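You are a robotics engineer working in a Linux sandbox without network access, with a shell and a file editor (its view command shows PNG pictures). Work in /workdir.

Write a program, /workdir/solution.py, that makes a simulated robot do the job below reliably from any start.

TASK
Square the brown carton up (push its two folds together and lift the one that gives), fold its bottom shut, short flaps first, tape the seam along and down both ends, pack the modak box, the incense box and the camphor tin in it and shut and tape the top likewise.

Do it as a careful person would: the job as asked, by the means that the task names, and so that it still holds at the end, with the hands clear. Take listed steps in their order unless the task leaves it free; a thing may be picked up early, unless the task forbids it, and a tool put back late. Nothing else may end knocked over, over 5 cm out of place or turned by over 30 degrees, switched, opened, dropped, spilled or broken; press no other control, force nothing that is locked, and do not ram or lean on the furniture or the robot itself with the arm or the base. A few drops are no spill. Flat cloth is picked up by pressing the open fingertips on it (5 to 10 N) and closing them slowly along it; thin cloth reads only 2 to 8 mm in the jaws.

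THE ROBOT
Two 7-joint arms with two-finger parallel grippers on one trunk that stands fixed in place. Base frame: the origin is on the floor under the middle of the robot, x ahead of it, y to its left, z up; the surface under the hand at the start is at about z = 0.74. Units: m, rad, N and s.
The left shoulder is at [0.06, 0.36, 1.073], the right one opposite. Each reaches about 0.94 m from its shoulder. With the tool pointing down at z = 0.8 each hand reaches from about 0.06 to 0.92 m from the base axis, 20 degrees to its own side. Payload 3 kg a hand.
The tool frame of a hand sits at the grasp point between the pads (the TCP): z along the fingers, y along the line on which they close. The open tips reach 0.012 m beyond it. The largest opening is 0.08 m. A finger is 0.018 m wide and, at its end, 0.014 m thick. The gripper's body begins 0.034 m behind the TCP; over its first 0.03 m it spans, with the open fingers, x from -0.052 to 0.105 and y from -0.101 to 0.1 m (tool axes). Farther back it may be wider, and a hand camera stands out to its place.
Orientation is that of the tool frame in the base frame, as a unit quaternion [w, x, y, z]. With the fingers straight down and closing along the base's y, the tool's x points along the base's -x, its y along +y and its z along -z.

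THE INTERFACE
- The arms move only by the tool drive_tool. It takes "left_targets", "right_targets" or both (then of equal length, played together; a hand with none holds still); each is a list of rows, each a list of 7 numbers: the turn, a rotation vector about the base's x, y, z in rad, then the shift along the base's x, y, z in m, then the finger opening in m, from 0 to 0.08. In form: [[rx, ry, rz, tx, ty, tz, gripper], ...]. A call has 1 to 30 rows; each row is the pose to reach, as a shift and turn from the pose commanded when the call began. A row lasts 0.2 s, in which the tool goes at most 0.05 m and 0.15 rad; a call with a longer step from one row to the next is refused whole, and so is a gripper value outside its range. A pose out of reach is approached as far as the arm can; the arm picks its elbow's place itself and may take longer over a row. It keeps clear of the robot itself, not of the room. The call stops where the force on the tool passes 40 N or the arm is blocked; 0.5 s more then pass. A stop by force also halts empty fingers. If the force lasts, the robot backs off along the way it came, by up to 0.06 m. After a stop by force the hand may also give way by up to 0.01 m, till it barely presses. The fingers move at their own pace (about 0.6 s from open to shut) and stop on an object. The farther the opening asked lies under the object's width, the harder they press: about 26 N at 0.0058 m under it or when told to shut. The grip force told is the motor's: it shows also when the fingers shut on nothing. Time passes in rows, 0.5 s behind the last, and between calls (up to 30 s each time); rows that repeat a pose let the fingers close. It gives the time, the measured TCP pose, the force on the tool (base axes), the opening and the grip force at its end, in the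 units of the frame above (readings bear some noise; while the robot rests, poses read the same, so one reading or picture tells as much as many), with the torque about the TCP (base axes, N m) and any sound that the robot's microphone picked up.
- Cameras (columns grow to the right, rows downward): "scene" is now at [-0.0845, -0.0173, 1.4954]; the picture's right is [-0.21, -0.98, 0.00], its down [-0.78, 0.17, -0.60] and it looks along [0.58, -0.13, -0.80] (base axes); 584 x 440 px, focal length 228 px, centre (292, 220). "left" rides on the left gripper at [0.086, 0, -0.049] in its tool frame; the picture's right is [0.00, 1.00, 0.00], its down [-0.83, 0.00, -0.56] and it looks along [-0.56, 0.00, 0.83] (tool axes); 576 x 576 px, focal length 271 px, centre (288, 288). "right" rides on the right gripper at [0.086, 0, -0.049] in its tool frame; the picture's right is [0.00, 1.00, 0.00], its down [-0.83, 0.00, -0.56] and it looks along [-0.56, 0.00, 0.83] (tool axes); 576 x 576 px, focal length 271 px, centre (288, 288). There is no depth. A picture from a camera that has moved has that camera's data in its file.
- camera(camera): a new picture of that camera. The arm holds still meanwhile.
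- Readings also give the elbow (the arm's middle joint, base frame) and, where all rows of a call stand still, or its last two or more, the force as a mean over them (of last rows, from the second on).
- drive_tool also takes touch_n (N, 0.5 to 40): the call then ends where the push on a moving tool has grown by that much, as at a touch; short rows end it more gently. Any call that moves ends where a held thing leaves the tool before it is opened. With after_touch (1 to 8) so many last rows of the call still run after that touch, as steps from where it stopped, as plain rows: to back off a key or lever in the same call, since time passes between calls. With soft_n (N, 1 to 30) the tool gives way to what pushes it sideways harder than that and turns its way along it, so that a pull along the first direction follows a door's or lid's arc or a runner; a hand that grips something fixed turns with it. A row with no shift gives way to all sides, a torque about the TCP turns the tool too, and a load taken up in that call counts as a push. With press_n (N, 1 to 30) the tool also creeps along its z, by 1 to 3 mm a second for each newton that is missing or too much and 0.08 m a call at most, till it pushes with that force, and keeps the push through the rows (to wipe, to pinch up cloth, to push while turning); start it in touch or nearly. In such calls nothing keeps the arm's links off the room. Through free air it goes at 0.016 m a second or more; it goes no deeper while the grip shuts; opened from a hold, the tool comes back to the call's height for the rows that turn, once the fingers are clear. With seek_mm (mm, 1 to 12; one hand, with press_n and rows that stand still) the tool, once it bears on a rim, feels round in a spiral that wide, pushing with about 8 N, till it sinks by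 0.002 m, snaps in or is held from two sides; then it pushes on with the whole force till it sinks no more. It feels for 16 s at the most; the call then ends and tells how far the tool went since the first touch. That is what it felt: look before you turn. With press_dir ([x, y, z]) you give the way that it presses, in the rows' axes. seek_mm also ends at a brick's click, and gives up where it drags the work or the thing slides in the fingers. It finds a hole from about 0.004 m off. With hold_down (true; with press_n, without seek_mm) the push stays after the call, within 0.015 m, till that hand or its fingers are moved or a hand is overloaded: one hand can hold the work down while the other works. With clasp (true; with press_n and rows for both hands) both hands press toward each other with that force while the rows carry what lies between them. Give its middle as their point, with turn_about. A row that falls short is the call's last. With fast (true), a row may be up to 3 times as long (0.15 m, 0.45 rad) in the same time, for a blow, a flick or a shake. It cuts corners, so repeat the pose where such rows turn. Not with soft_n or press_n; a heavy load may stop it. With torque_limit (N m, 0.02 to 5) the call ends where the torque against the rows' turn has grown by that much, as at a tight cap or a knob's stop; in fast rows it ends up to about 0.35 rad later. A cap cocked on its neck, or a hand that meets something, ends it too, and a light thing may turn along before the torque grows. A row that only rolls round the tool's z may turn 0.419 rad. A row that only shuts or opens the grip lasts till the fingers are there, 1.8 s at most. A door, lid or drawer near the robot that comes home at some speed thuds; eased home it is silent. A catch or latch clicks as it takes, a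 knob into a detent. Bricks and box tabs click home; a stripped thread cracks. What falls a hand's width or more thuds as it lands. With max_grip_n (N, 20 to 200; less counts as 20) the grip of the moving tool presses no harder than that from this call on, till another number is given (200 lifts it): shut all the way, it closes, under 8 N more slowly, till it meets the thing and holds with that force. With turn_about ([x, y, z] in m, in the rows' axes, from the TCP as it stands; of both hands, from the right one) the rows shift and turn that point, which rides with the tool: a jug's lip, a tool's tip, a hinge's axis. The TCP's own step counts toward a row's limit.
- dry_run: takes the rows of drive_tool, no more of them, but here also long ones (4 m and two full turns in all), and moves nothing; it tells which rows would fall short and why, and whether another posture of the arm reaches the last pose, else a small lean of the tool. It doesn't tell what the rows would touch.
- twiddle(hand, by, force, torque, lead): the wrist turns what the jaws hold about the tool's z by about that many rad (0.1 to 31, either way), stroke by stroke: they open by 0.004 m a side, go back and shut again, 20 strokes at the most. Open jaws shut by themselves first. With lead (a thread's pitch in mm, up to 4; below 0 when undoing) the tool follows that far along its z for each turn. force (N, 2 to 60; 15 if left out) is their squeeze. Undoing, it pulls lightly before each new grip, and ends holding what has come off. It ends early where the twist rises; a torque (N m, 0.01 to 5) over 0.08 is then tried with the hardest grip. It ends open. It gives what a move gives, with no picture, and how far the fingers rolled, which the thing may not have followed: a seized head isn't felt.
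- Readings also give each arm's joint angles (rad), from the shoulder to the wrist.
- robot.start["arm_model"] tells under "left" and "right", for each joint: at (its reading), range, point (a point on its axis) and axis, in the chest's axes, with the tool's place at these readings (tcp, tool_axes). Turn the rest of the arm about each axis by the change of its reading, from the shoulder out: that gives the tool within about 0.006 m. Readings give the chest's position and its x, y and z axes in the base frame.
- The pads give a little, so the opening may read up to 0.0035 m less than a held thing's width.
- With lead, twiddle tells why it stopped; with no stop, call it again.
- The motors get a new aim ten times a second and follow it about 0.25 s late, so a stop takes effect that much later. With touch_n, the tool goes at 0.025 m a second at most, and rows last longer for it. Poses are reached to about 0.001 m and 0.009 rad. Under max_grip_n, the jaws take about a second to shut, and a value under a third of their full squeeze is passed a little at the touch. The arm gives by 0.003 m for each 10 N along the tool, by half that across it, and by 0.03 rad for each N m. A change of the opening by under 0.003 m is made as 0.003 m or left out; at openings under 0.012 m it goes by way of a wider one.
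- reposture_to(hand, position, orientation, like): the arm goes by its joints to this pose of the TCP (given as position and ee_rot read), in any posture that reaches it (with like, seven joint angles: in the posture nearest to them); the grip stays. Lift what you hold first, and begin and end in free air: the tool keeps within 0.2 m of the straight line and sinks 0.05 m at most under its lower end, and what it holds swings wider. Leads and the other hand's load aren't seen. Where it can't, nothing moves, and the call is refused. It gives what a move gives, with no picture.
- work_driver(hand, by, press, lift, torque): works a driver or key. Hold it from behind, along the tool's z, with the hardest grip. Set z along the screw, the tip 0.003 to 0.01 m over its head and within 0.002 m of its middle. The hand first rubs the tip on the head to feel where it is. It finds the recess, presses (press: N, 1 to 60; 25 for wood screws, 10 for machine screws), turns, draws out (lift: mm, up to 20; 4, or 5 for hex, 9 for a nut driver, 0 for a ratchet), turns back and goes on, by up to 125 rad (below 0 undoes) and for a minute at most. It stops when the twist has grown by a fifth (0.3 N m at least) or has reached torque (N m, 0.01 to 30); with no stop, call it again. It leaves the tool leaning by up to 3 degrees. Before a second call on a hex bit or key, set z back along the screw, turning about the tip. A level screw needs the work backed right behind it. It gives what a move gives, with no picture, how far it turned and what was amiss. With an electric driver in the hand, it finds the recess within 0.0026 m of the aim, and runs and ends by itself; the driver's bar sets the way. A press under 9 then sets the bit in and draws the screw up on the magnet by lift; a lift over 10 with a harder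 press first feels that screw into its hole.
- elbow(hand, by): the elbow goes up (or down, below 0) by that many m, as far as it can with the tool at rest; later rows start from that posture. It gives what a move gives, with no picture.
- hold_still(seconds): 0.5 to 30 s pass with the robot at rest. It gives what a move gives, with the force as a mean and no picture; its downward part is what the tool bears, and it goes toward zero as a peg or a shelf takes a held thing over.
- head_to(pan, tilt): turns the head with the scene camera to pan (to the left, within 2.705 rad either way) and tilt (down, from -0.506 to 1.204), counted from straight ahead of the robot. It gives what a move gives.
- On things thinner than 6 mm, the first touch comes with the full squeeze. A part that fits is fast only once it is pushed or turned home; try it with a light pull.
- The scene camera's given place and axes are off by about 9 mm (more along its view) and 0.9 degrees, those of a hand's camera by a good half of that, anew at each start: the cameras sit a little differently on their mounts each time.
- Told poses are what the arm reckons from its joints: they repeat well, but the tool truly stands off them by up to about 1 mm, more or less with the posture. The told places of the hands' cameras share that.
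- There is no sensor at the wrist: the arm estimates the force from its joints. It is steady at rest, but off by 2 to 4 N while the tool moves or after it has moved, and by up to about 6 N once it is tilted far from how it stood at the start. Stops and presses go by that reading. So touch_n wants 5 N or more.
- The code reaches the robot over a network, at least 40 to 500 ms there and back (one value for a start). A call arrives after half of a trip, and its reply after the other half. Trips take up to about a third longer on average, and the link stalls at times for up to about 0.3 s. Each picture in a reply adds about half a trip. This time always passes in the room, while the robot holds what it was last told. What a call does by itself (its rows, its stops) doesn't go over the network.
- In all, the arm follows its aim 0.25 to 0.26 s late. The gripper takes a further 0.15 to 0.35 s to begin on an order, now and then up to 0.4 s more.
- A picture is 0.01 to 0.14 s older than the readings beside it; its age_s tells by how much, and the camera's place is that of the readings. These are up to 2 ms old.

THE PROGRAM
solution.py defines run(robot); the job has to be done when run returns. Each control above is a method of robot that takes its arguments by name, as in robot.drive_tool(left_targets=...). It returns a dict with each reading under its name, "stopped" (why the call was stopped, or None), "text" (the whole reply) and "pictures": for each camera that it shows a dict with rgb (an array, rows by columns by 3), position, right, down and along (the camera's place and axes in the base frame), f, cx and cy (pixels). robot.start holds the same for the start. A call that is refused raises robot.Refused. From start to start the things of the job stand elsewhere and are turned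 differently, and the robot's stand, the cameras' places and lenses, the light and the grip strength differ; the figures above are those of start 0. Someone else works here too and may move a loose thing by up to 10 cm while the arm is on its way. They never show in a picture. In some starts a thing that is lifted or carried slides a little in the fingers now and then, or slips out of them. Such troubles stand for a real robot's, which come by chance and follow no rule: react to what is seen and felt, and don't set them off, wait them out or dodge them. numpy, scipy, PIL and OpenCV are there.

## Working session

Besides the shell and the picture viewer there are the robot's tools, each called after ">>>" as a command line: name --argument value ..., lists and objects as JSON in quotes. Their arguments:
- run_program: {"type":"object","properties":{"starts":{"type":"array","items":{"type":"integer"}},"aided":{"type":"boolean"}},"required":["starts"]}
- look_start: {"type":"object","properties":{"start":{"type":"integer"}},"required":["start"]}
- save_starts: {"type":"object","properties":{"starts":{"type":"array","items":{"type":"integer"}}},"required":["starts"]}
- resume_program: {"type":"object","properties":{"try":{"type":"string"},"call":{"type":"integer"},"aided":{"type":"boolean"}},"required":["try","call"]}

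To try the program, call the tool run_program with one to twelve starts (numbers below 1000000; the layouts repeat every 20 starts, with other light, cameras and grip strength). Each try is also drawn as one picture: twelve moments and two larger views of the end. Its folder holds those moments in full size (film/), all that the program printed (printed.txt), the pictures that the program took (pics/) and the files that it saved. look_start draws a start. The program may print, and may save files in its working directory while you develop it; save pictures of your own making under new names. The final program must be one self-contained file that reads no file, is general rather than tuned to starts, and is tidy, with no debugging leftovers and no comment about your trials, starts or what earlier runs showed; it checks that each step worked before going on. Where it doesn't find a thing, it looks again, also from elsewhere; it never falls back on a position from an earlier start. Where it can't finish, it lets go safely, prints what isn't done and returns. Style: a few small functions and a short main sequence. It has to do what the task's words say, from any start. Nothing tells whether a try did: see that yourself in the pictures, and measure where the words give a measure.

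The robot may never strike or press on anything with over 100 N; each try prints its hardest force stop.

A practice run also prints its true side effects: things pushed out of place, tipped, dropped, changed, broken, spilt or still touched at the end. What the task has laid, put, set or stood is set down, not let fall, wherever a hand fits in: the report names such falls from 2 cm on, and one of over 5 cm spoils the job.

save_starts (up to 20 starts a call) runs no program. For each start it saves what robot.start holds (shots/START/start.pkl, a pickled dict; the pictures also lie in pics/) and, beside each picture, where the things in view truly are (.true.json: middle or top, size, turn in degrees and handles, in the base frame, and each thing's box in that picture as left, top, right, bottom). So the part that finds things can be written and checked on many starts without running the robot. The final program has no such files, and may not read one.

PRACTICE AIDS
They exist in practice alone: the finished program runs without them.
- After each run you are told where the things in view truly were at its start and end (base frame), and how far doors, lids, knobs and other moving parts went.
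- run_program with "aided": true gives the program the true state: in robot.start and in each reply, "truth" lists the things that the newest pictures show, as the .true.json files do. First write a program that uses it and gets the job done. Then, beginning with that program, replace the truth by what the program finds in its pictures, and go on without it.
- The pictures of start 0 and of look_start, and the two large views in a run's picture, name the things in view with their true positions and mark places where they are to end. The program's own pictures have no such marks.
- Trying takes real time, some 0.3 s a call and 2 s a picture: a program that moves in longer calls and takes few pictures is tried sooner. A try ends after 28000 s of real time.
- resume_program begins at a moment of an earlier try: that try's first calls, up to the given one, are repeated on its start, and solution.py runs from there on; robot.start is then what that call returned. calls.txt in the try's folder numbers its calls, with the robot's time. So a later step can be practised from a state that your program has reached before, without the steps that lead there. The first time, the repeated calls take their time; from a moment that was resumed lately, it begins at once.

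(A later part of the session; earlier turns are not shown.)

View /workdir/pics/a.png

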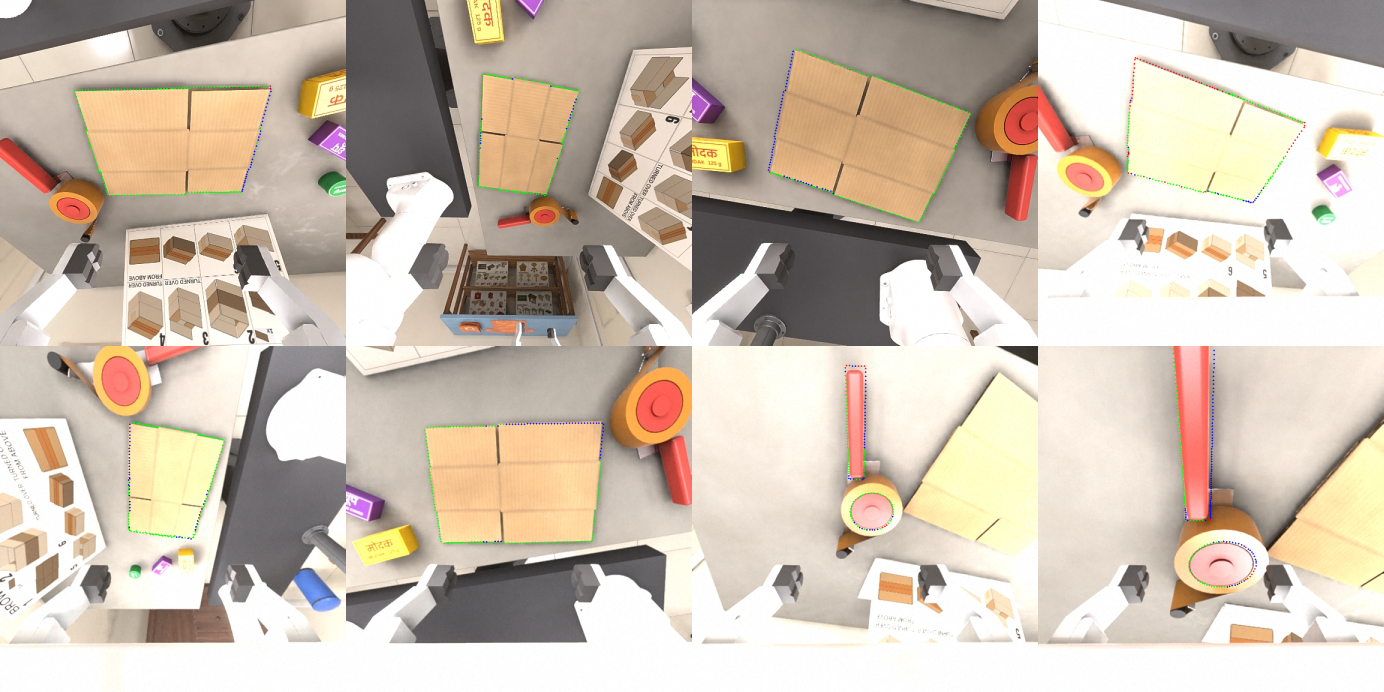

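```bash
cd /workdir/dev; ls -la; cat core.py; cat see.py
```

```text
total 280
drwxr-xr-x 2 agent agent  4096 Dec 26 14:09 .
drwxr-xr-x 8 agent agent  4096 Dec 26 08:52 ..
-rw-r--r-- 1 agent agent   283 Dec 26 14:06 _part.py
-rwxr-xr-x 1 agent agent    93 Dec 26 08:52 build.sh
-rw-r--r-- 1 agent agent  2163 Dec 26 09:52 caps.py
-rw-r--r-- 1 agent agent  1791 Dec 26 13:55 col.py
-rw-r--r-- 1 agent agent  7168 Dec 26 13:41 core.py
-rw-r--r-- 1 agent agent  4747 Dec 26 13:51 dbg.py
-rw-r--r-- 1 agent agent   761 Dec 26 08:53 e1.py
-rw-r--r-- 1 agent agent  1180 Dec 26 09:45 e10.py
-rw-r--r-- 1 agent agent  2052 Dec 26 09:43 e11.py
-rw-r--r-- 1 agent agent  1197 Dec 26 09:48 e12.py
-rw-r--r-- 1 agent agent  1601 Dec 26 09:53 e13.py
-rw-r--r-- 1 agent agent  1695 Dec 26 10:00 e14.py
-rw-r--r-- 1 agent agent  1513 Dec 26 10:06 e15.py
-rw-r--r-- 1 agent agent  1349 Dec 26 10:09 e16.py
-rw-r--r-- 1 agent agent  1539 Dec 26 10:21 e17.py
-rw-r--r-- 1 agent agent  1014 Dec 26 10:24 e18.py
-rw-r--r-- 1 agent agent   991 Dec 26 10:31 e19.py
-rw-r--r-- 1 agent agent  1634 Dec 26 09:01 e2.py
-rw-r--r-- 1 agent agent  1361 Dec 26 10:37 e20.py
-rw-r--r-- 1 agent agent  1136 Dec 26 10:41 e21.py
-rw-r--r-- 1 agent agent  1344 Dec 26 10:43 e22.py
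-rw-r--r-- 1 agent agent   439 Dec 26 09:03 e3.py
-rw-r--r-- 1 agent agent  1370 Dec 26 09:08 e4.py
-rw-r--r-- 1 agent agent   965 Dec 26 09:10 e5.py
-rw-r--r-- 1 agent agent   832 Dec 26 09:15 e6.py
-rw-r--r-- 1 agent agent  1239 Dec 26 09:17 e7.py
-rw-r--r-- 1 agent agent  1117 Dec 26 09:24 e8.py
-rw-r--r-- 1 agent agent  1773 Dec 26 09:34 e9.py
-rw-r--r-- 1 agent agent  1571 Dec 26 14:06 eyes0.py
-rw-r--r-- 1 agent agent   799 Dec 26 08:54 geo.py
-rw-r--r-- 1 agent agent 16557 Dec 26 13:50 job.py
-rw-r--r-- 1 agent agent   961 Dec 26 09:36 k2.py
-rw-r--r-- 1 agent agent  2111 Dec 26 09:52 k3.py
-rw-r--r-- 1 agent agent  1489 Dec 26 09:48 k4.py
-rw-r--r-- 1 agent agent  1004 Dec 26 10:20 k5.py
-rw-r--r-- 1 agent agent   292 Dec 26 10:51 k6.py
-rw-r--r-- 1 agent agent  2578 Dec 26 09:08 kin.py
-rw-r--r-- 1 agent agent  1066 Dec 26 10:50 lay2.py
-rw-r--r-- 1 agent agent  1204 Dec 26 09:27 layouts.py
-rw-r--r-- 1 agent agent  5606 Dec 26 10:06 lib.py
-rw-r--r-- 1 agent agent   416 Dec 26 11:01 m1.py
-rw-r--r-- 1 agent agent  1586 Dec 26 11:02 m2.py
-rw-r--r-- 1 agent agent   696 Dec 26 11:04 m3.py
-rw-r--r-- 1 agent agent   432 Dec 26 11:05 m4.py
-rw-r--r-- 1 agent agent  1149 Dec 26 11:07 m5.py
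-rw-r--r-- 1 agent agent  2587 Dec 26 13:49 m6.py
-rw-r--r-- 1 agent agent  1709 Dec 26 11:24 m7.py
-rw-r--r-- 1 agent agent   309 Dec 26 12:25 m8.py
-rw-r--r-- 1 agent agent   439 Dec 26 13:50 m9.py
-rw-r--r-- 1 agent agent  4592 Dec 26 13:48 mock.py
-rw-r--r-- 1 agent agent   580 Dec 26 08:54 mont.py
-rwxr-xr-x 1 agent agent   407 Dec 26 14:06 part.sh
-rw-r--r-- 1 agent agent   602 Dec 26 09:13 sc.py
-rw-r--r-- 1 agent agent  9114 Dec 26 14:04 see.py
-rw-r--r-- 1 agent agent   178 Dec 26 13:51 tail.py
-rw-r--r-- 1 agent agent  2068 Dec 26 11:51 teyes.py
-rw-r--r-- 1 agent agent  1777 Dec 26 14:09 vc.py
-rw-r--r-- 1 agent agent  2631 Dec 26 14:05 vt.py
"""Erect a flat carton, tape its bottom, pack three goods in it and tape its top."""
import cv2
import numpy as np
from scipy.optimize import least_squares
from scipy.spatial.transform import Rotation

X, Y, Z = np.eye(3)
HANDS = ("left", "right")
TABLE = 0.74
TIP = np.array([0, 0, 0.0107])      # the fingertips' end in the tool frame
OPEN, SHUT = 0.08, 0.0
CLEAR = 0.29                        # fingertips this far over the table pass over everything

# The carton: half lengths of its walls, and heights over the table.
LONG, SHORT, SKIN, FLAP = 0.1015, 0.072, 0.0018, 0.07
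FLAT_TOP, UPTURNED_TOP, UPRIGHT_TOP = 0.013, 0.167, 0.098
TAPING_YAW = -33                    # the heading at which the right arm can run the whole seam


class Trouble(Exception):
    """A step did not work out."""


def vec(*values):
    return np.array(values, float)


def sin(degrees):
    return np.sin(np.radians(degrees))


def cos(degrees):
    return np.cos(np.radians(degrees))


def rot(axis, degrees):
    return Rotation.from_rotvec(axis * np.radians(degrees)).as_matrix()


def rotvec(matrix):
    return Rotation.from_matrix(matrix).as_rotvec()


def down(yaw):
    """Fingers straight down; at yaw 0 they close along y and the camera is toward -x."""
    return rot(Z, yaw) @ np.diag([-1.0, 1.0, -1.0])


class Place:
    """A frame with an upright z: a thing's middle, its heading and a reference height."""

    def __init__(self, x, y, yaw=0.0, z=TABLE):
        self.x, self.y, self.yaw, self.z = x, y, yaw, z
        self.origin, self.axes = vec(x, y, z), rot(Z, yaw)

    def raised(self, height):
        return Place(self.x, self.y, self.yaw, self.z + height)

    def turned(self, degrees):
        return Place(self.x, self.y, self.yaw + degrees, self.z)

    def toward(self, other, share):
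        mix = (1 - share) * vec(self.x, self.y, self.yaw) + share * vec(other.x, other.y, other.yaw)
        return Place(*mix, self.z)

    def gap(self, other):
        return np.hypot(self.x - other.x, self.y - other.y)

    def point(self, x, y, h):
        return self.origin + self.axes @ vec(x, y, h)

    def tool(self, x, y, h, turn, grip=None):
        """The hand's pose with its grasp point there."""
        return self.point(x, y, h), self.axes @ turn, grip

    def tip(self, x, y, h, turn, grip=None):
        """The hand's pose with its fingertips there."""
        return self.point(x, y, h) - self.axes @ turn @ TIP, self.axes @ turn, grip


REST = {"left": (vec(0.42, 0.20, 1.08), down(-60), [0.5, -0.48, -0.07, 2.53, -0.03, 1.09, -0.6]),
        "right": (vec(0.42, -0.52, 1.08), down(60), [-0.1, -0.5, -0.25, 2.52, -0.15, 1.1, -1.3])}


class Rig:
    """The robot, moved by absolute poses."""

    def __init__(self, robot):
        self.robot, self.now = robot, robot.start
        self.aim = {hand: [*self.pose(hand), min(OPEN, max(SHUT, self.width(hand)))] for hand in HANDS}
        self.heard = []

    def pose(self, hand):
        w, x, y, z = self.now[hand + "_ee_rot"]
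        return vec(*self.now[hand + "_position"]), Rotation.from_quat([x, y, z, w]).as_matrix()

    def force(self, hand):
        return vec(*self.now[hand + "_contact_force"])

    def torque(self, hand):
        return vec(*self.now[hand + "_ft_torque"])

    def width(self, hand):
        return self.now[hand + "_gripper_width"]

    def rows(self, paths, step, about):
        """Cut the hands' waypoints into rows that are played together."""
        rows, last = {hand: [] for hand in paths}, {hand: self.aim[hand] for hand in paths}
        for i in range(max(map(len, paths.values()))):
            goal = {hand: [old if new is None else new for old, new in zip(last[hand], path[min(i, len(path) - 1)])]
                    for hand, path in paths.items()}
            turn = {hand: rotvec(goal[hand][1] @ last[hand][1].T) for hand in paths}
            count = max(max(np.linalg.norm(goal[hand][0] - last[hand][0]) / step,
                            np.linalg.norm(turn[hand]) / 0.12, 1) for hand in paths)
            for share in np.linspace(0, 1, int(np.ceil(count)) + 1)[1:]:
                for hand in paths:
                    (p0, r0, _), (p1, r1, grip) = last[hand], goal[hand]
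                    r = Rotation.from_rotvec(share * turn[hand]).as_matrix() @ r0
                    rows[hand].append([(1 - share) * (p0 + r0 @ about) + share * (p1 + r1 @ about) - r @ about, r, grip])
            last = goal
        return rows

    def move(self, step=0.04, about=TIP, **paths):
        """Take the named hands through (position, orientation, opening) waypoints; None keeps a value.

        The point `about` of the tool goes in straight lines.
        """
        rows = self.rows({hand: path if isinstance(path, list) else [path] for hand, path in paths.items()}, step, about)
        for first in range(0, len(next(iter(rows.values()))), 30):
            batch = {hand: rows[hand][first:first + 30] for hand in rows}
            order = {hand + "_targets": [[*rotvec(r @ self.aim[hand][1].T).tolist(), *(p - self.aim[hand][0]).tolist(), float(grip)]
                                         for p, r, grip in batch[hand]] for hand in rows}
            self.now = self.robot.drive_tool(**order)
            self.aim.update({hand: batch[hand][-1] for hand in rows})
            self.take_in()

    def take_in(self):
        """Note the last reply's sounds, and raise if the move fell short."""
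        for line in self.now["text"].split("\n"):
            if line.startswith("heard"):
                self.heard += line.partition(":")[2].replace(",", " ").split()
        stop = self.now["stopped"] or ("out of reach" in self.now["text"] and "a pose is out of reach")
        if stop:
            self.aim = {hand: [*self.pose(hand), self.aim[hand][2]] for hand in HANDS}
            raise Trouble(stop)

    def grip(self, **openings):
        self.move(**{hand: (None, None, opening) for hand, opening in openings.items()})

    def lift(self, step=0.04, **shifts):
        self.move(step, **{hand: (self.aim[hand][0] + shift, None, None) for hand, shift in shifts.items()})

    def rest(self, *hands):
        """Rise, then go to the waiting places in the arms' usual postures."""
        hands = hands or HANDS
        self.lift(**{hand: Z * max(0, TABLE + CLEAR + 0.02 - self.aim[hand][0][2]) for hand in hands})
        for hand in hands:
            position, turn, joints = REST[hand]
            x, y, z, w = Rotation.from_matrix(turn).as_quat().tolist()
            self.now = self.robot.reposture_to(hand=hand, position=position.tolist(), orientation=[w, x, y, z], like=joints)
            self.aim[hand][:2] = position, turn
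            self.take_in()

    def bear(self, **newtons):
        """Trim the named hands' heights until they press down with about those forces."""
        for _ in range(6):
            excess = {hand: self.force(hand)[2] - push for hand, push in newtons.items()}
            if max(map(abs, excess.values())) < 3:
                return
            self.lift(**{hand: Z * np.clip(e * 0.0003, -0.004, 0.004) for hand, e in excess.items()})
        raise Trouble("the hand finds nothing to press on")


# Per colour: its range of hues in degrees, and the saturation at which it counts in full.
COLOURS = {"card": (16, 100, 0.3), "red": (-25, 15, 0.45), "yellow": (37, 100, 0.4),
           "green": (105, 180, 0.45), "purple": (250, 330, 0.45), "tape": (18, 50, 0.62)}
CELL = 0.004
WORKSPACE = np.stack(np.meshgrid(np.arange(0.05, 0.95, CELL), np.arange(-0.95, 0.55, CELL)), -1)


def block(xs, ys, hs):
    return np.array([(x, y, h) for x in xs for y in ys for h in hs])


def drum(x, y, radius, hs):
    return np.array([(x + radius * cos(a), y + radius * sin(a), h) for a in range(0, 360, 15) for h in hs])


def flat_shape():
    return [block((-0.0445, 0.0445), (0.03, 0.171), (0, 0.008)), block((-0.0485, 0.0485), (-0.171, 0.03), (0.005, 0.0126)),
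            block((-0.1185, 0.1185), (-0.028, 0.168), (0, 0.0036)), block((-0.1185, 0.1185), (-0.168, 0.028), (0.009, 0.0126)),
            block((-0.1145, 0.1145), (0.032, 0.168), (0.005, 0.009)), block((-0.1145, 0.1145), (-0.168, -0.032), (0.003, 0.007))]


def carton_shape(top, shear, *folds):
    """The standing carton; folds are the inward angles of the near, far, left and right flap on top."""
    parts = [block((-SHORT - SKIN, SHORT + SKIN), (-LONG - SKIN, LONG + SKIN), (top - 0.093, top - 0.003))]
    for inward, fold in zip((X, -X, -Y, Y), folds):
        out, half, inset = (SHORT, LONG - 0.0035, 0) if inward[0] else (LONG, SHORT - 0.004, 0.004)
        for h, up, angle in ((top - inset, Z, fold), (top - 0.097 + inset, -Z, 0 if top > 0.15 else 90)):
            axes = [np.cross(Z, inward), inward * sin(angle) + up * cos(angle), inward * cos(angle) - up * sin(angle)]
            parts.append(h * Z - out * inward + block((-half, half), (0, FLAP), (-SKIN, SKIN)) @ axes)
    return [part + np.outer(part[:, 0], Y) * sin(shear) for part in parts]


def gun_shape():
    """The tape gun's red parts, its handle and its hub, about the point where it is gripped."""
    return [block((-0.11, 0.025), (-0.012, 0.012), (0.013, 0.045)), drum(0.082, 0.027, 0.038, (0.055, 0.056))]


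def goods_shape(length, width, height):
    return [drum(0, 0, length / 2, (0, height)) if length == width else block((-length / 2, length / 2), (-width / 2, width / 2), (0, height))]


def placed(shape, x, y, yaw, *details):
    place = Place(x, y, yaw)
    return [place.origin + part @ place.axes.T for part in shape(*details)]


def fill(canvas, outlines):
    for pixels in outlines:
        cv2.fillConvexPoly(canvas, cv2.convexHull(np.int32(np.clip(pixels, -4000, 4000) * 16)), 1, shift=4)
    return canvas


def sample(image, pixels):
    pixels = np.float32(pixels).reshape(len(pixels), -1, 2)
    return cv2.remap(image, pixels, None, cv2.INTER_LINEAR, borderValue=np.nan)


class View:
    """A picture, balanced to the grey table, and its camera; `mount` corrects the camera's told pose."""

    def __init__(self, picture, mount):
        self.mount, self.position = mount, vec(*picture["position"])
        self.axes = np.column_stack([picture[axis] for axis in ("right", "down", "along")])
        self.f, self.centre = picture["f"], vec(picture["cx"], picture["cy"])
        rgb = cv2.GaussianBlur(np.float32(picture["rgb"]) + 6, (0, 0), 0.6)
        table = block(np.arange(0.28, 0.66, 0.01), np.arange(-0.7, 0.3, 0.01), [TABLE])
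        shades = cv2.remap(rgb, np.float32([self.project(table)]), None, cv2.INTER_NEAREST)[0]
        shades = shades[(shades.min(1) > 0.72 * shades.max(1)) & (shades.max(1) < 255)]
        cast = np.median(shades / shades.mean(1, keepdims=True), 0) if len(shades) > 20 else np.ones(3)
        self.hue, self.saturation, _ = cv2.split(cv2.cvtColor(np.float32(rgb / cast / 255), cv2.COLOR_RGB2HSV))

    def project(self, points):
        local = ((points - self.position) @ self.axes - self.mount[:3]) @ Rotation.from_rotvec(self.mount[3:]).as_matrix()
        return self.centre + self.f * local[..., :2] / np.maximum(local[..., 2:], 0.01)

    def amount(self, colour):
        """How much each pixel shows of a colour, from 0 to 1, with print on a face closed over."""
        low, high, full = COLOURS[colour]
        amount = np.float32(np.minimum(self.saturation / full, 1) * ((self.hue - low) % 360 < high - low))
        outlines, _ = cv2.findContours(np.uint8(amount > 0.6), cv2.RETR_EXTERNAL, cv2.CHAIN_APPROX_SIMPLE)
        solid = cv2.drawContours(np.zeros_like(amount), outlines if colour in ("yellow", "green", "purple") else [], -1, 1, -1)
        return np.maximum(amount, cv2.erode(solid, None))

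    def search(self, shape, colour, details, guess, yaws):
        """The heading and place at which the shape's image best covers the colour and stands out from its surroundings."""
        height = np.concatenate(shape(*details))[:, 2].mean() + TABLE
        plane = np.dstack([WORKSPACE, np.full(WORKSPACE.shape[:2], height)])
        seen = np.nan_to_num(np.clip(2 * sample(self.amount(colour), self.project(plane)) - 0.7, 0, 1))
        best = (-np.inf, guess.x, guess.y, guess.yaw)
        for yaw in yaws:
            parts = [part - self.position for part in placed(shape, guess.x, guess.y, yaw, *details)]
            flat = [(self.position + part * (height - self.position[2]) / part[:, 2:])[:, :2] for part in parts]
            body = fill(np.zeros((161, 161), np.float32), [(part - (guess.x, guess.y)) / CELL + 80 for part in flat])
            rim = cv2.dilate(body, np.ones((9, 9))) - body
            score = cv2.filter2D(seen, -1, body / body.sum() - 0.7 * rim / rim.sum(), borderType=cv2.BORDER_CONSTANT)
            best = max(best, (score.max(), *WORKSPACE.reshape(-1, 2)[score.argmax()], yaw))
        return Place(*best[1:])

    def outline(self, parts):
        """Points on the outline of the parts' image, as weights of their corners, and the outward normals there."""
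        pixels = [self.project(part) for part in parts]
        corners, weights, normals, first = np.concatenate(pixels), [], [], 0
        unit = np.eye(len(corners))
        for part in pixels:
            hull = cv2.convexHull(np.float32(part), returnPoints=False)[:, 0] + first
            for i, j in zip(hull, np.roll(hull, -1)):
                dx, dy = corners[j] - corners[i]
                count = int(min(np.hypot(dx, dy) / 5 + 0.8, 100))
                weights += [unit[i] + (unit[j] - unit[i]) * (k + 0.5) / count for k in range(count)]
                normals += [vec(dy, -dx) / max(np.hypot(dx, dy), 1e-6)] * count
            first += len(part)
        weights, normals = np.array(weights), np.array(normals)
        beyond = self.project(weights @ np.concatenate(parts)) + 2 * normals
        bare = sample(fill(np.zeros_like(self.hue), pixels), beyond)[:, 0] < 0.5
        return weights[bare], normals[bare]

    def edges(self, parts, amount, reach):
        """For each outline point, the nearest pixel across the outline at which the colour ends."""
        weights, normals = self.outline(parts)
        points = weights @ np.concatenate(parts)
        if not len(points):
            return weights, normals, normals, np.zeros(0, bool)
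        span = int(np.clip(reach * self.f / np.linalg.norm(points.mean(0) - self.position), 3, 40))
        steps = np.arange(-span - 3, span + 4)
        profile = sample(amount, self.project(points)[:, None] + steps[:, None] * normals[:, None])
        drop = np.nan_to_num(profile[:, :-4] + profile[:, 1:-3] - profile[:, 3:-1] - profile[:, 4:]) / 2
        at = (drop * (1 - 0.5 * np.abs(steps[2:-2]) / span))[:, 1:-1].argmax(1) + 1
        before, peak, after = (drop[np.arange(len(at)), at + k] for k in (-1, 0, 1))
        offset = steps[at + 2] + np.clip((after - before) / (2 * np.maximum(2 * peak - before - after, 0.01)), -1, 1)
        return weights, normals, self.project(points) + offset[:, None] * normals, peak > 0.25


def fit(views, shape, colour, start, slack, mounts=()):
    """Adjust place, heading and details, and any given mounts, until the shape's outline lies on the colour's edges.

    Gives these values and the share of the outline that then lies on an edge.
    """
    count, amounts = len(start), [view.amount(colour) for view in views]
    values = start = np.concatenate([start, *mounts])

    def misses(values):
        for mount, part in zip(mounts, values[count:].reshape(-1, 6)):
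            mount[:] = part
        corners = np.concatenate(placed(shape, *values[:count]))
        return np.concatenate([((view.project(weights @ corners) - targets) * normals).sum(1)[found]
                               for view, (weights, normals, targets, found) in zip(views, marks)])

    for reach, blur in ((0.03, 5), (0.02, 3), (0.01, 1.5), (0.005, 0.8), (0.004, 0.6)):
        marks = [view.edges(placed(shape, *values[:count]), amount, reach) for view, amount in zip(views, amounts)]
        values = least_squares(lambda v: np.concatenate([misses(v) / blur, 1.5 * (v - start) / slack]), values,
                               x_scale=slack, loss="soft_l1" if blur > 2 else "cauchy", max_nfev=15).x
    return values[:count], (np.abs(misses(values)) < 1.5).sum() / max(20, sum(len(mark[0]) for mark in marks))
```

```bash
cd /workdir/dev; cat job.py
```

```text
def slide(rig, start, goal, top):
    """Press both hands on the carton's top and slide it over the table."""
    def both(share, h, span=0.085):
        place = start.toward(goal, share).turned(-min(start.yaw, goal.yaw))
        return {"left": place.tip(0, span, h, rot(X, -10) @ down(-90), SHUT),
                "right": place.tip(0, -span, h, rot(X, 10) @ down(90), SHUT)}

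    rig.move(**both(0, max(0.2, top + 0.1), 0.11))
    rig.move(**both(0, top + 0.05))
    rig.move(0.01, **both(0, top))
    rig.bear(left=10, right=10)
    sunk = {hand: rig.aim[hand][0] - both(0, top)[hand][0] for hand in HANDS}
    way = [both(share, top) for share in np.linspace(0, 1, 7)[1:]]
    rig.move(0.008, **{hand: [(w[hand][0] + sunk[hand], w[hand][1], None) for w in way] for hand in HANDS})
    rig.move(0.015, **both(1, top + 0.06))


def square_up(rig, flat):
    """Push the two folds together and lift the right one until the walls stand square."""
    def poses(angle, squeeze):
        wall = vec(0, -cos(angle), sin(angle))
        heel = vec(0, 0.03 + 0.14 * cos(angle), 0.004)
        fold = heel - 0.2 * Y + 0.14 * wall
        right = fold + vec(0, squeeze - 0.009 - 0.0035 * sin(angle), 0.005 - 0.012 * np.clip((angle - 30) / 50, 0, 1))
        lean = rot(X, -np.clip(0.7 * (angle - 35), 0, 40)) @ down(-90)
        left = (heel + wall * 0.032 * np.clip((angle - 35) / 55, 0, 1) / sin(angle)
                + vec(0, sin(angle), cos(angle)) * 0.0035 * min(1, angle / 35)
                - vec(0, squeeze, 0.002) - lean @ vec(-0.009, 0, 0.012))
        return flat.tool(*left, lean, 0.05), flat.tool(*right, down(90), 0.05)

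    def play(path, step=0.006):
        left, right = zip(*(poses(*point) for point in path))
        rig.move(step, left=list(left), right=list(right))

    for h, step in ((CLEAR, 0.04), (0.07, 0.04), (0.014, 0.015)):
        rig.move(step, left=flat.tool(0, 0.191, h, down(-90), 0.05), right=flat.tool(0, -0.191, h, down(90), 0.05))
    squeeze = 0.005
    for _ in range(4):
        play([(2, squeeze)])
        push = (rig.force("left") - rig.force("right")) @ flat.axes[:, 1] / 2
        if push > 23:
            break
        squeeze += min(0.005, (27 - push) * 0.0004)
    else:
        raise Trouble("the carton's folds do not bear on the fingers")
    play([(angle, squeeze * np.clip(1.5 - angle / 20, 0.09, 1)) for angle in (3, 4, 5, 6, 8, *range(10, 87, 4))])
    play([(angle, 0) for angle in range(80, 39, -8)] + [(38, -0.012)])
    rig.lift(left=0.2 * Z + 0.02 * Y, right=0.15 * Z)


def stand_upturned(rig, flat, spot):
    """Take the opened carton by its upper bottom flap and stand it on the spot, bottom up."""
    def turn(pitch):
        return rot(Y, pitch - 90) @ rot(X, -np.clip((-0.13 - spot.y) * 170, 0, 26)) @ down(-90)

    def at_flap(back, h):
        return flat.tool(*(vec(-0.049, 0.005, 0.098 + h) - rot(Y, 30) @ X * 0.058 - turn(30)[:, 2] * back), turn(30), OPEN)

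    rig.move(left=[flat.tool(-0.1, 0.1, 0.3, turn(60), OPEN), at_flap(0.06, 0.044), at_flap(0.05, -0.006)])
    rig.move(0.015, left=at_flap(0, -0.006))
    rig.move(left=[(None, None, 0.04), (*at_flap(0, 0)[:2], 0.02), (None, None, SHUT)])
    rig.grip(left=SHUT)
    check_card(rig, "left")
    rig.move(0.02, left=[at_flap(0, 0.04)[:2] + (None,), flat.tool(-0.06, 0.02, 0.23, turn(55)), spot.tool(0.05, 0.022, 0.28, turn(90))])
    rig.move(0.008, left=spot.tool(0.05, 0.022, 0.229, turn(90)))
    check_card(rig, "left")
    rig.grip(left=0.04)


def check_card(rig, *hands):
    for hand in hands:
        if not 0.0015 < rig.width(hand) < 0.009:
            raise Trouble(f"the {hand} hand has no flap between its fingers")


def set_square(rig, spot):
    """Shear the standing carton well past square by two of its flaps, so that it springs back to square."""
    def pinch(side, angle, h=0.228, grip=None):
        turn = rot(X, -30 * side) @ down(-90 * side)
        return spot.tool(side * SHORT * sin(angle), side * (0.081 - SHORT * cos(angle)), h, turn, grip)

    def shear(angles):
        rig.move(0.006, left=[pinch(1, a, 0.232) for a in angles], right=[pinch(-1, a, 0.232) for a in angles])

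    rig.move(left=pinch(1, 43), right=[pinch(-1, 120, 0.32, 0.05), pinch(-1, 43, 0.27)])
    rig.move(0.01, right=pinch(-1, 43))
    rig.grip(left=SHUT, right=SHUT)
    check_card(rig, *HANDS)
    shear(np.linspace(50, 140, 12))
    shear(np.linspace(130, 94, 6))
    rig.grip(left=0.04, right=0.04)
    rig.lift(left=vec(0, 0.03, 0.08), right=vec(0, -0.03, 0.08))


def fold_short_flaps(rig, top):
    """Fold both short flaps in at once, so that the pushes cancel."""
    def pose(side, reach, h):
        return top.tool(-0.02, side * reach, h - 0.004, rot(X, -42 * side) @ down(0), SHUT)

    def play(step, *points):
        rig.move(step, left=[pose(1, *point) for point in points], right=[pose(-1, *point) for point in points])

    angles = np.linspace(0, 102, 8)
    play(0.04, (0.14, 0.14), (0.128, 0.05))
    play(0.01, *((0.1 - r * sin(a) + 0.014 * cos(a), r * cos(a) + 0.014 * sin(a))
                 for a, r in zip(angles, np.interp(angles, (30, 120), (0.045, 0.03)))))
    play(0.015, (0.12, 0.07))
    play(0.04, (0.16, 0.15))


def fold_long_flaps(rig, top, standing):
    """The right hand holds down what is folded already; the left folds the near long flap, then the far one."""
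    pushing, between = rot(X, -80) @ down(90), rot(X, -45) @ down(0)

    def hold(x, y, h, lean):
        return top.tip(x, y, h, rot(Y, -lean) @ down(180), OPEN)

    def pinch(angle, out=0.0, grip=None):
        return top.tool(-SHORT + 0.05 * sin(angle), 0.088 + out, 0.05 * cos(angle), rot(Y, angle) @ rot(X, -85) @ down(90), grip)

    def push(angle, r):
        return top.tip(SHORT - r * sin(angle) + 0.018 * cos(angle), 0.075, r * cos(angle) + 0.01 * sin(angle), pushing)

    rig.move(left=[top.tip(-0.04, 0.2, 0.16, between, 0.05), pinch(standing, 0.05)],
             right=[top.tip(0.03, -0.08, 0.14, down(90), OPEN), hold(0.03, 0, 0.11, 5)])
    rig.move(0.015, left=pinch(standing), right=hold(0.03, 0, -0.009, 5))
    rig.grip(left=SHUT)
    check_card(rig, "left")
    rig.move(0.01, left=[pinch(a) for a in np.linspace(standing, 35, 8)])
    rig.move(0.01, left=[pinch(45), pinch(55), pinch(62)], right=hold(0.035, 0, -0.001, 5))
    rig.move(0.015, right=[hold(0.035, -0.02, 0.055, 5), hold(-0.025, -0.025, 0.055, 15), hold(-0.025, -0.025, 0.03, 15)])
    rig.grip(left=0.014)
    rig.move(0.01, left=pinch(62, 0.04))
    rig.move(0.01, right=hold(-0.03, -0.025, 0.001, 15))
    rig.bear(right=18)
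    rig.move(left=[pinch(20, 0.06, SHUT), top.tip(0.11, 0.15, 0.03, pushing)])
    rig.move(0.01, left=[push(a, r) for a, r in ((-60, 0.045), (-30, 0.05), (0, 0.055), (15, 0.052), (30, 0.048),
                                                   (45, 0.044), (60, 0.04), (75, 0.037), (96, 0.035))])
    rig.move(0.015, left=[push(60, 0.04), push(30, 0.055), top.tip(0.07, 0.14, 0.07, pushing)])
    rig.move(0.015, right=[hold(-0.04, -0.025, 0.03, 15), hold(-0.055, -0.025, 0.08, 5)])
    rig.move(left=top.tip(0, 0.2, 0.15, between), right=top.tip(0, -0.1, 0.15, down(90)))


GUN_GRIP = rot(Y, -20) @ down(0)            # the hand in the gun's frame, whose x runs along the handle
ROLLER = vec(0.195, -0.034, 0)              # from the grasp point, in the gun's frame


def take_gun(rig, gun):
    rig.move(right=[gun.tool(0.03, 0, 0.24, down(0), 0.06), gun.tool(0, 0, 0.08, rot(Y, -8) @ down(0))])
    rig.move(0.015, right=gun.tool(0, 0, 0.029, GUN_GRIP))
    rig.grip(right=SHUT)
    rig.move(0.02, right=[gun.tool(0.01, 0, 0.045, GUN_GRIP), gun.tool(0.07, 0, 0.12, GUN_GRIP), gun.tool(0.07, 0, 0.3, down(0))])
    if not 0.017 < rig.width("right") < 0.027:
        raise Trouble("the tape gun is not in the hand")


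def lay_gun(rig, gun):
    rig.move(right=[gun.tool(0.07, 0, 0.33, down(0)), gun.tool(0.07, 0, 0.12, GUN_GRIP), gun.tool(0.01, 0, 0.045, GUN_GRIP)])
    rig.move(0.006, right=gun.tool(0, 0, 0.03, GUN_GRIP))
    rig.grip(right=0.06)
    rig.move(right=[gun.tool(0, 0, 0.08, rot(Y, -8) @ down(0)), gun.tool(0.03, 0, 0.24, down(0))])


class Stroke:
    """The gun's roller over a carton's seam: s along it from the middle to the right, h over the top."""

    def __init__(self, rig, top):
        self.rig, self.top, self.offset = rig, top, np.zeros(3)

    def roll(self, step, *points):
        """Go through (s, h, tilt) points, where tilt leans the handle forward."""
        path = []
        for s, h, tilt in points:
            axes = rot(X, tilt) @ np.column_stack([-Z, Y, X])
            path.append(self.top.tool(*(vec(0, -s, h) + self.offset - axes @ ROLLER), axes @ GUN_GRIP))
        self.rig.move(step, GUN_GRIP.T @ ROLLER, right=path)

    def twist(self):
        return self.rig.torque("right") @ self.top.axes[:, 0]

    def press(self, point, inward, twist):
        """From free air, shift the stroke inward until the card twists the hand by so much."""
        free = self.twist()
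        self.offset -= 0.002 * inward
        for _ in range(9):
            self.roll(0.003, point)
            lack = abs(twist) - np.sign(twist) * (self.twist() - free)
            if abs(lack) < 0.12:
                return
            self.offset += inward * np.clip(lack * 0.007, -0.003, 0.003)
        raise Trouble("the roller does not find the carton")


def tape_seam(rig, top):
    """Roll tape up the left end, along the seam and down the right end, and cut it there."""
    stroke = Stroke(rig, top)
    astride, aside = rot(Z, -45) @ rot(Y, -30) @ down(0), rot(Y, -35) @ down(0)
    rig.move(left=top.tip(-0.14, 0.08, 0.17, astride, OPEN))
    stroke.roll(0.03, (0.05, 0.1, 0), (-0.14, 0.08, -15), (-0.145, -0.05, -15))
    rig.move(left=[top.tip(-0.05, -0.055, 0.12, astride), top.tip(0, -0.055, 0.06, astride)])
    rig.move(0.01, left=top.tip(0, -0.055, 0.001, astride))
    rig.bear(left=22)
    stroke.roll(0.005, (-0.122, -0.05, -15))
    stroke.press((-0.106, -0.052, -15), -Y, 0.9)
    stroke.roll(0.005, (-0.104, -0.03, -15), (-0.104, 0.005, -15))
    stroke.roll(0.003, (-0.106, 0.027, -15), (-0.098, 0.027, -15), (-0.098, 0.02, -15))
    stroke.press((-0.098, 0.0105, -15), -Z, -0.6)
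    stroke.roll(0.005, (-0.075, 0.0105, -15))
    rig.move(0.005, left=top.tip(0, -0.055, 0.03, astride))
    rig.move(0.01, left=[top.tip(-0.055, -0.02, 0.03, aside), top.tip(-0.055, -0.02, 0.004, aside)])
    rig.bear(left=20)
    stroke.roll(0.008, (-0.05, 0.011, 10), (-0.01, 0.009, 46))
    stroke.roll(0.008, (0.1, 0.009, 46))
    stroke.roll(0.005, (0.135, 0.012, 46), (0.135, -0.005, 46), (0.123, -0.005, 46))
    stroke.press((0.112, -0.005, 46), Y, -0.72)
    stroke.roll(0.005, (0.1115, -0.054, 46))
    stroke.roll(0.005, (0.114, -0.054, 32))
    stroke.roll(0.005, (0.125, -0.048, 30), (0.16, -0.04, 25))
    stroke.roll(0.03, (0.18, 0.1, 10))
    rig.lift(0.02, left=0.06 * Z)
    rig.rest("left")


def turn_over(rig, box):
    """Clamp the carton by its ends, lift it, roll it half a turn and set it down."""
    def pose(side, roll, slope, h, gap, grip):
        turn = rot(Y, -roll) @ rot(X, -side * (90 - slope)) @ down(90 * side)
        return box.tip(0, side * (LONG + SKIN + gap + 0.0105 * abs(sin(slope))), h, turn, grip)

    def play(step, *stages):
        """Each stage: the roll, the left and right hands' slopes and heights, and their gap to the walls."""
        rig.move(step, left=[pose(1, 0, ls, lh, gap, SHUT) for _, ls, lh, _, _, gap in stages],
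                 right=[pose(-1, roll, rs, rh, gap, 0.06) for roll, _, _, rs, rh, gap in stages])

    rig.move(left=box.tip(0, 0.22, CLEAR, rot(X, -25) @ down(10)), right=box.tip(0, -0.2, CLEAR, rot(X, 25) @ down(-10)))
    play(0.04, (0, 45, 0.24, 45, 0.24, 0.07), (0, 25, 0.102, 12, 0.098, 0.018))
    gap = -0.004
    for _ in range(4):
        play(0.005, (0, 25, 0.102, 12, 0.098, gap))
        push = (rig.force("left") - rig.force("right")) @ box.axes[:, 1] / 2
        if push > 9:
            break
        gap -= (12 - push) * 0.0004
    else:
        raise Trouble("the carton's ends do not bear on the fingers")
    play(0.015, (0, 25, 0.184, 12, 0.18, gap), (0, 25, 0.175, 0, 0.18, gap))
    play(0.015, *((roll, 25, 0.175, 0, 0.18, gap) for roll in np.linspace(7.5, 180, 24)))
    play(0.015, (180, 13, 0.175, 0, 0.18, gap), (180, 13, 0.175, -53, 0.18, gap))
    play(0.012, (180, 13, 0.085, -53, 0.09, gap))
    play(0.004, (180, 13, 0.069, -53, 0.074, gap))
    play(0.015, (180, 13, 0.069, -53, 0.074, 0.003), (180, 20, 0.1, -50, 0.1, 0.015))
    play(0.03, (180, 45, 0.24, -50, 0.24, 0.07))


def spread_long_flaps(rig, top):
    """Bend both long flaps outward at once, to let the hand into the carton."""
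    def pose(side, reach, h, aside=0.042):
        return top.tip(-side * reach, side * aside, h, rot(X, -20 * side) @ down(-90 * side), SHUT)

    def arc(side):
        return [pose(side, SHORT + r * sin(a) - 0.014 * cos(a), r * cos(a) + 0.003 * sin(a))
                for a, r in ((-8, 0.055), (0, 0.055), (15, 0.055), (30, 0.052), (45, 0.048), (60, 0.044), (75, 0.04), (98, 0.04))]

    rig.move(left=[pose(1, 0.05, 0.17, 0.1), pose(1, 0.05, 0.1)], right=[pose(-1, 0.05, 0.17, 0.1), pose(-1, 0.05, 0.1)])
    rig.move(0.01, left=arc(1), right=arc(-1))
    rig.move(0.02, left=pose(1, 0.1, 0.08), right=pose(-1, 0.1, 0.08))
    rig.move(left=pose(1, 0.06, 0.17, 0.1), right=pose(-1, 0.06, 0.17, 0.1))


# Per thing: its size (length, width, height), how deep it is gripped, and where along the carton it goes.
GOODS = {"modak box": ((0.1, 0.055, 0.04), 0.009, -0.043),
         "incense box": ((0.085, 0.045, 0.03), 0.02, -0.043),
         "camphor tin": ((0.049, 0.049, 0.035), 0.008, 0.043)}


def pack(rig, name, thing, box):
    """Take a thing by its top and lower it into the carton until the hand rests on the long flaps."""
    (_, width, height), depth, along = GOODS[name]
    rig.move(left=[thing.tip(0, 0, 0.25, down(0), width + 0.02), thing.tip(0, 0, height + 0.03, down(0))])
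    rig.move(0.012, left=thing.tip(0, 0, height - depth, down(0)))
    rig.grip(left=SHUT)
    rig.move(left=thing.tip(0, 0, 0.25, down(0)))
    turn = down(-90 if along < 0 else -250)
    rig.move(left=[box.tip(0, along, 0.25, turn), box.tip(0, along, 0.12, turn)])
    if abs(rig.width("left") - width) > 0.005:
        raise Trouble(f"the {name} is not in the hand")
    rig.move(0.008, left=box.tip(0, along, 0.049, turn))
    rig.grip(left=width + 0.008)
    rig.move(0.02, left=box.tip(0, along, 0.25, turn))


def bring(rig, eyes, box, goal, top):
    """Slide the carton to the goal and tell where it then is."""
    for _ in range(3):
        slide(rig, box, goal, top)
        rig.rest()
        box = eyes.carton(goal, top)
        if box.gap(goal) < 0.015 and abs(box.yaw - goal.yaw) < 4:
            return box
    raise Trouble("the carton does not slide to its place")


def close_and_tape(rig, eyes, box, top, standing, spot, gun, gun_goal):
    fold_short_flaps(rig, box.raised(top))
    fold_long_flaps(rig, box.raised(top), standing)
    rig.rest()
    box = bring(rig, eyes, eyes.carton(box, top), spot, top)
    take_gun(rig, eyes.gun(gun))
    tape_seam(rig, box.raised(top))
    lay_gun(rig, gun_goal)
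    rig.rest()
    return eyes.carton(box, top)


def run(robot):
    rig = Rig(robot)
    eyes = Eyes(rig)
    rig.rest()
    flat, gun, goods, edge, foot, free = eyes.survey()
    y = min(-0.12, max(free[0] - 0.21, (free[0] + free[1]) / 2 - 0.02))
    flat_spot = Place(np.clip(flat.x, max(0.46, edge + 0.13), max(0.46, foot - 0.15)), y)
    spot = Place(max(edge + 0.15, np.clip(foot - 0.15, 0.44, 0.48)), y)
    taping_spot = Place(max(0.38, edge + 0.1, min(0.42, foot - 0.25)), np.clip(y, -0.2, -0.17), TAPING_YAW)
    parked = Place(gun.x, gun.y - np.clip(free[1] - y + 0.26, 0, 0.045), gun.yaw)

    flat = bring(rig, eyes, flat, flat_spot, FLAT_TOP)
    square_up(rig, flat)
    rig.rest("right")
    stand_upturned(rig, flat, spot)
    set_square(rig, spot)
    rig.rest()
    box = eyes.carton(spot, UPTURNED_TOP + FLAP)
    box = close_and_tape(rig, eyes, box, UPTURNED_TOP, 0, taping_spot, gun, parked)
    box = bring(rig, eyes, box, spot, UPTURNED_TOP)
    turn_over(rig, box)
    rig.rest()
    box = eyes.carton(box, UPRIGHT_TOP + FLAP)
    spread_long_flaps(rig, box.raised(UPRIGHT_TOP))
    rig.rest()
    for name in GOODS:
        pack(rig, name, eyes.thing(name, goods[name]), box)
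        rig.rest("left")
    box = close_and_tape(rig, eyes, eyes.carton(box, UPRIGHT_TOP), UPRIGHT_TOP, -49, taping_spot, parked, gun)
```

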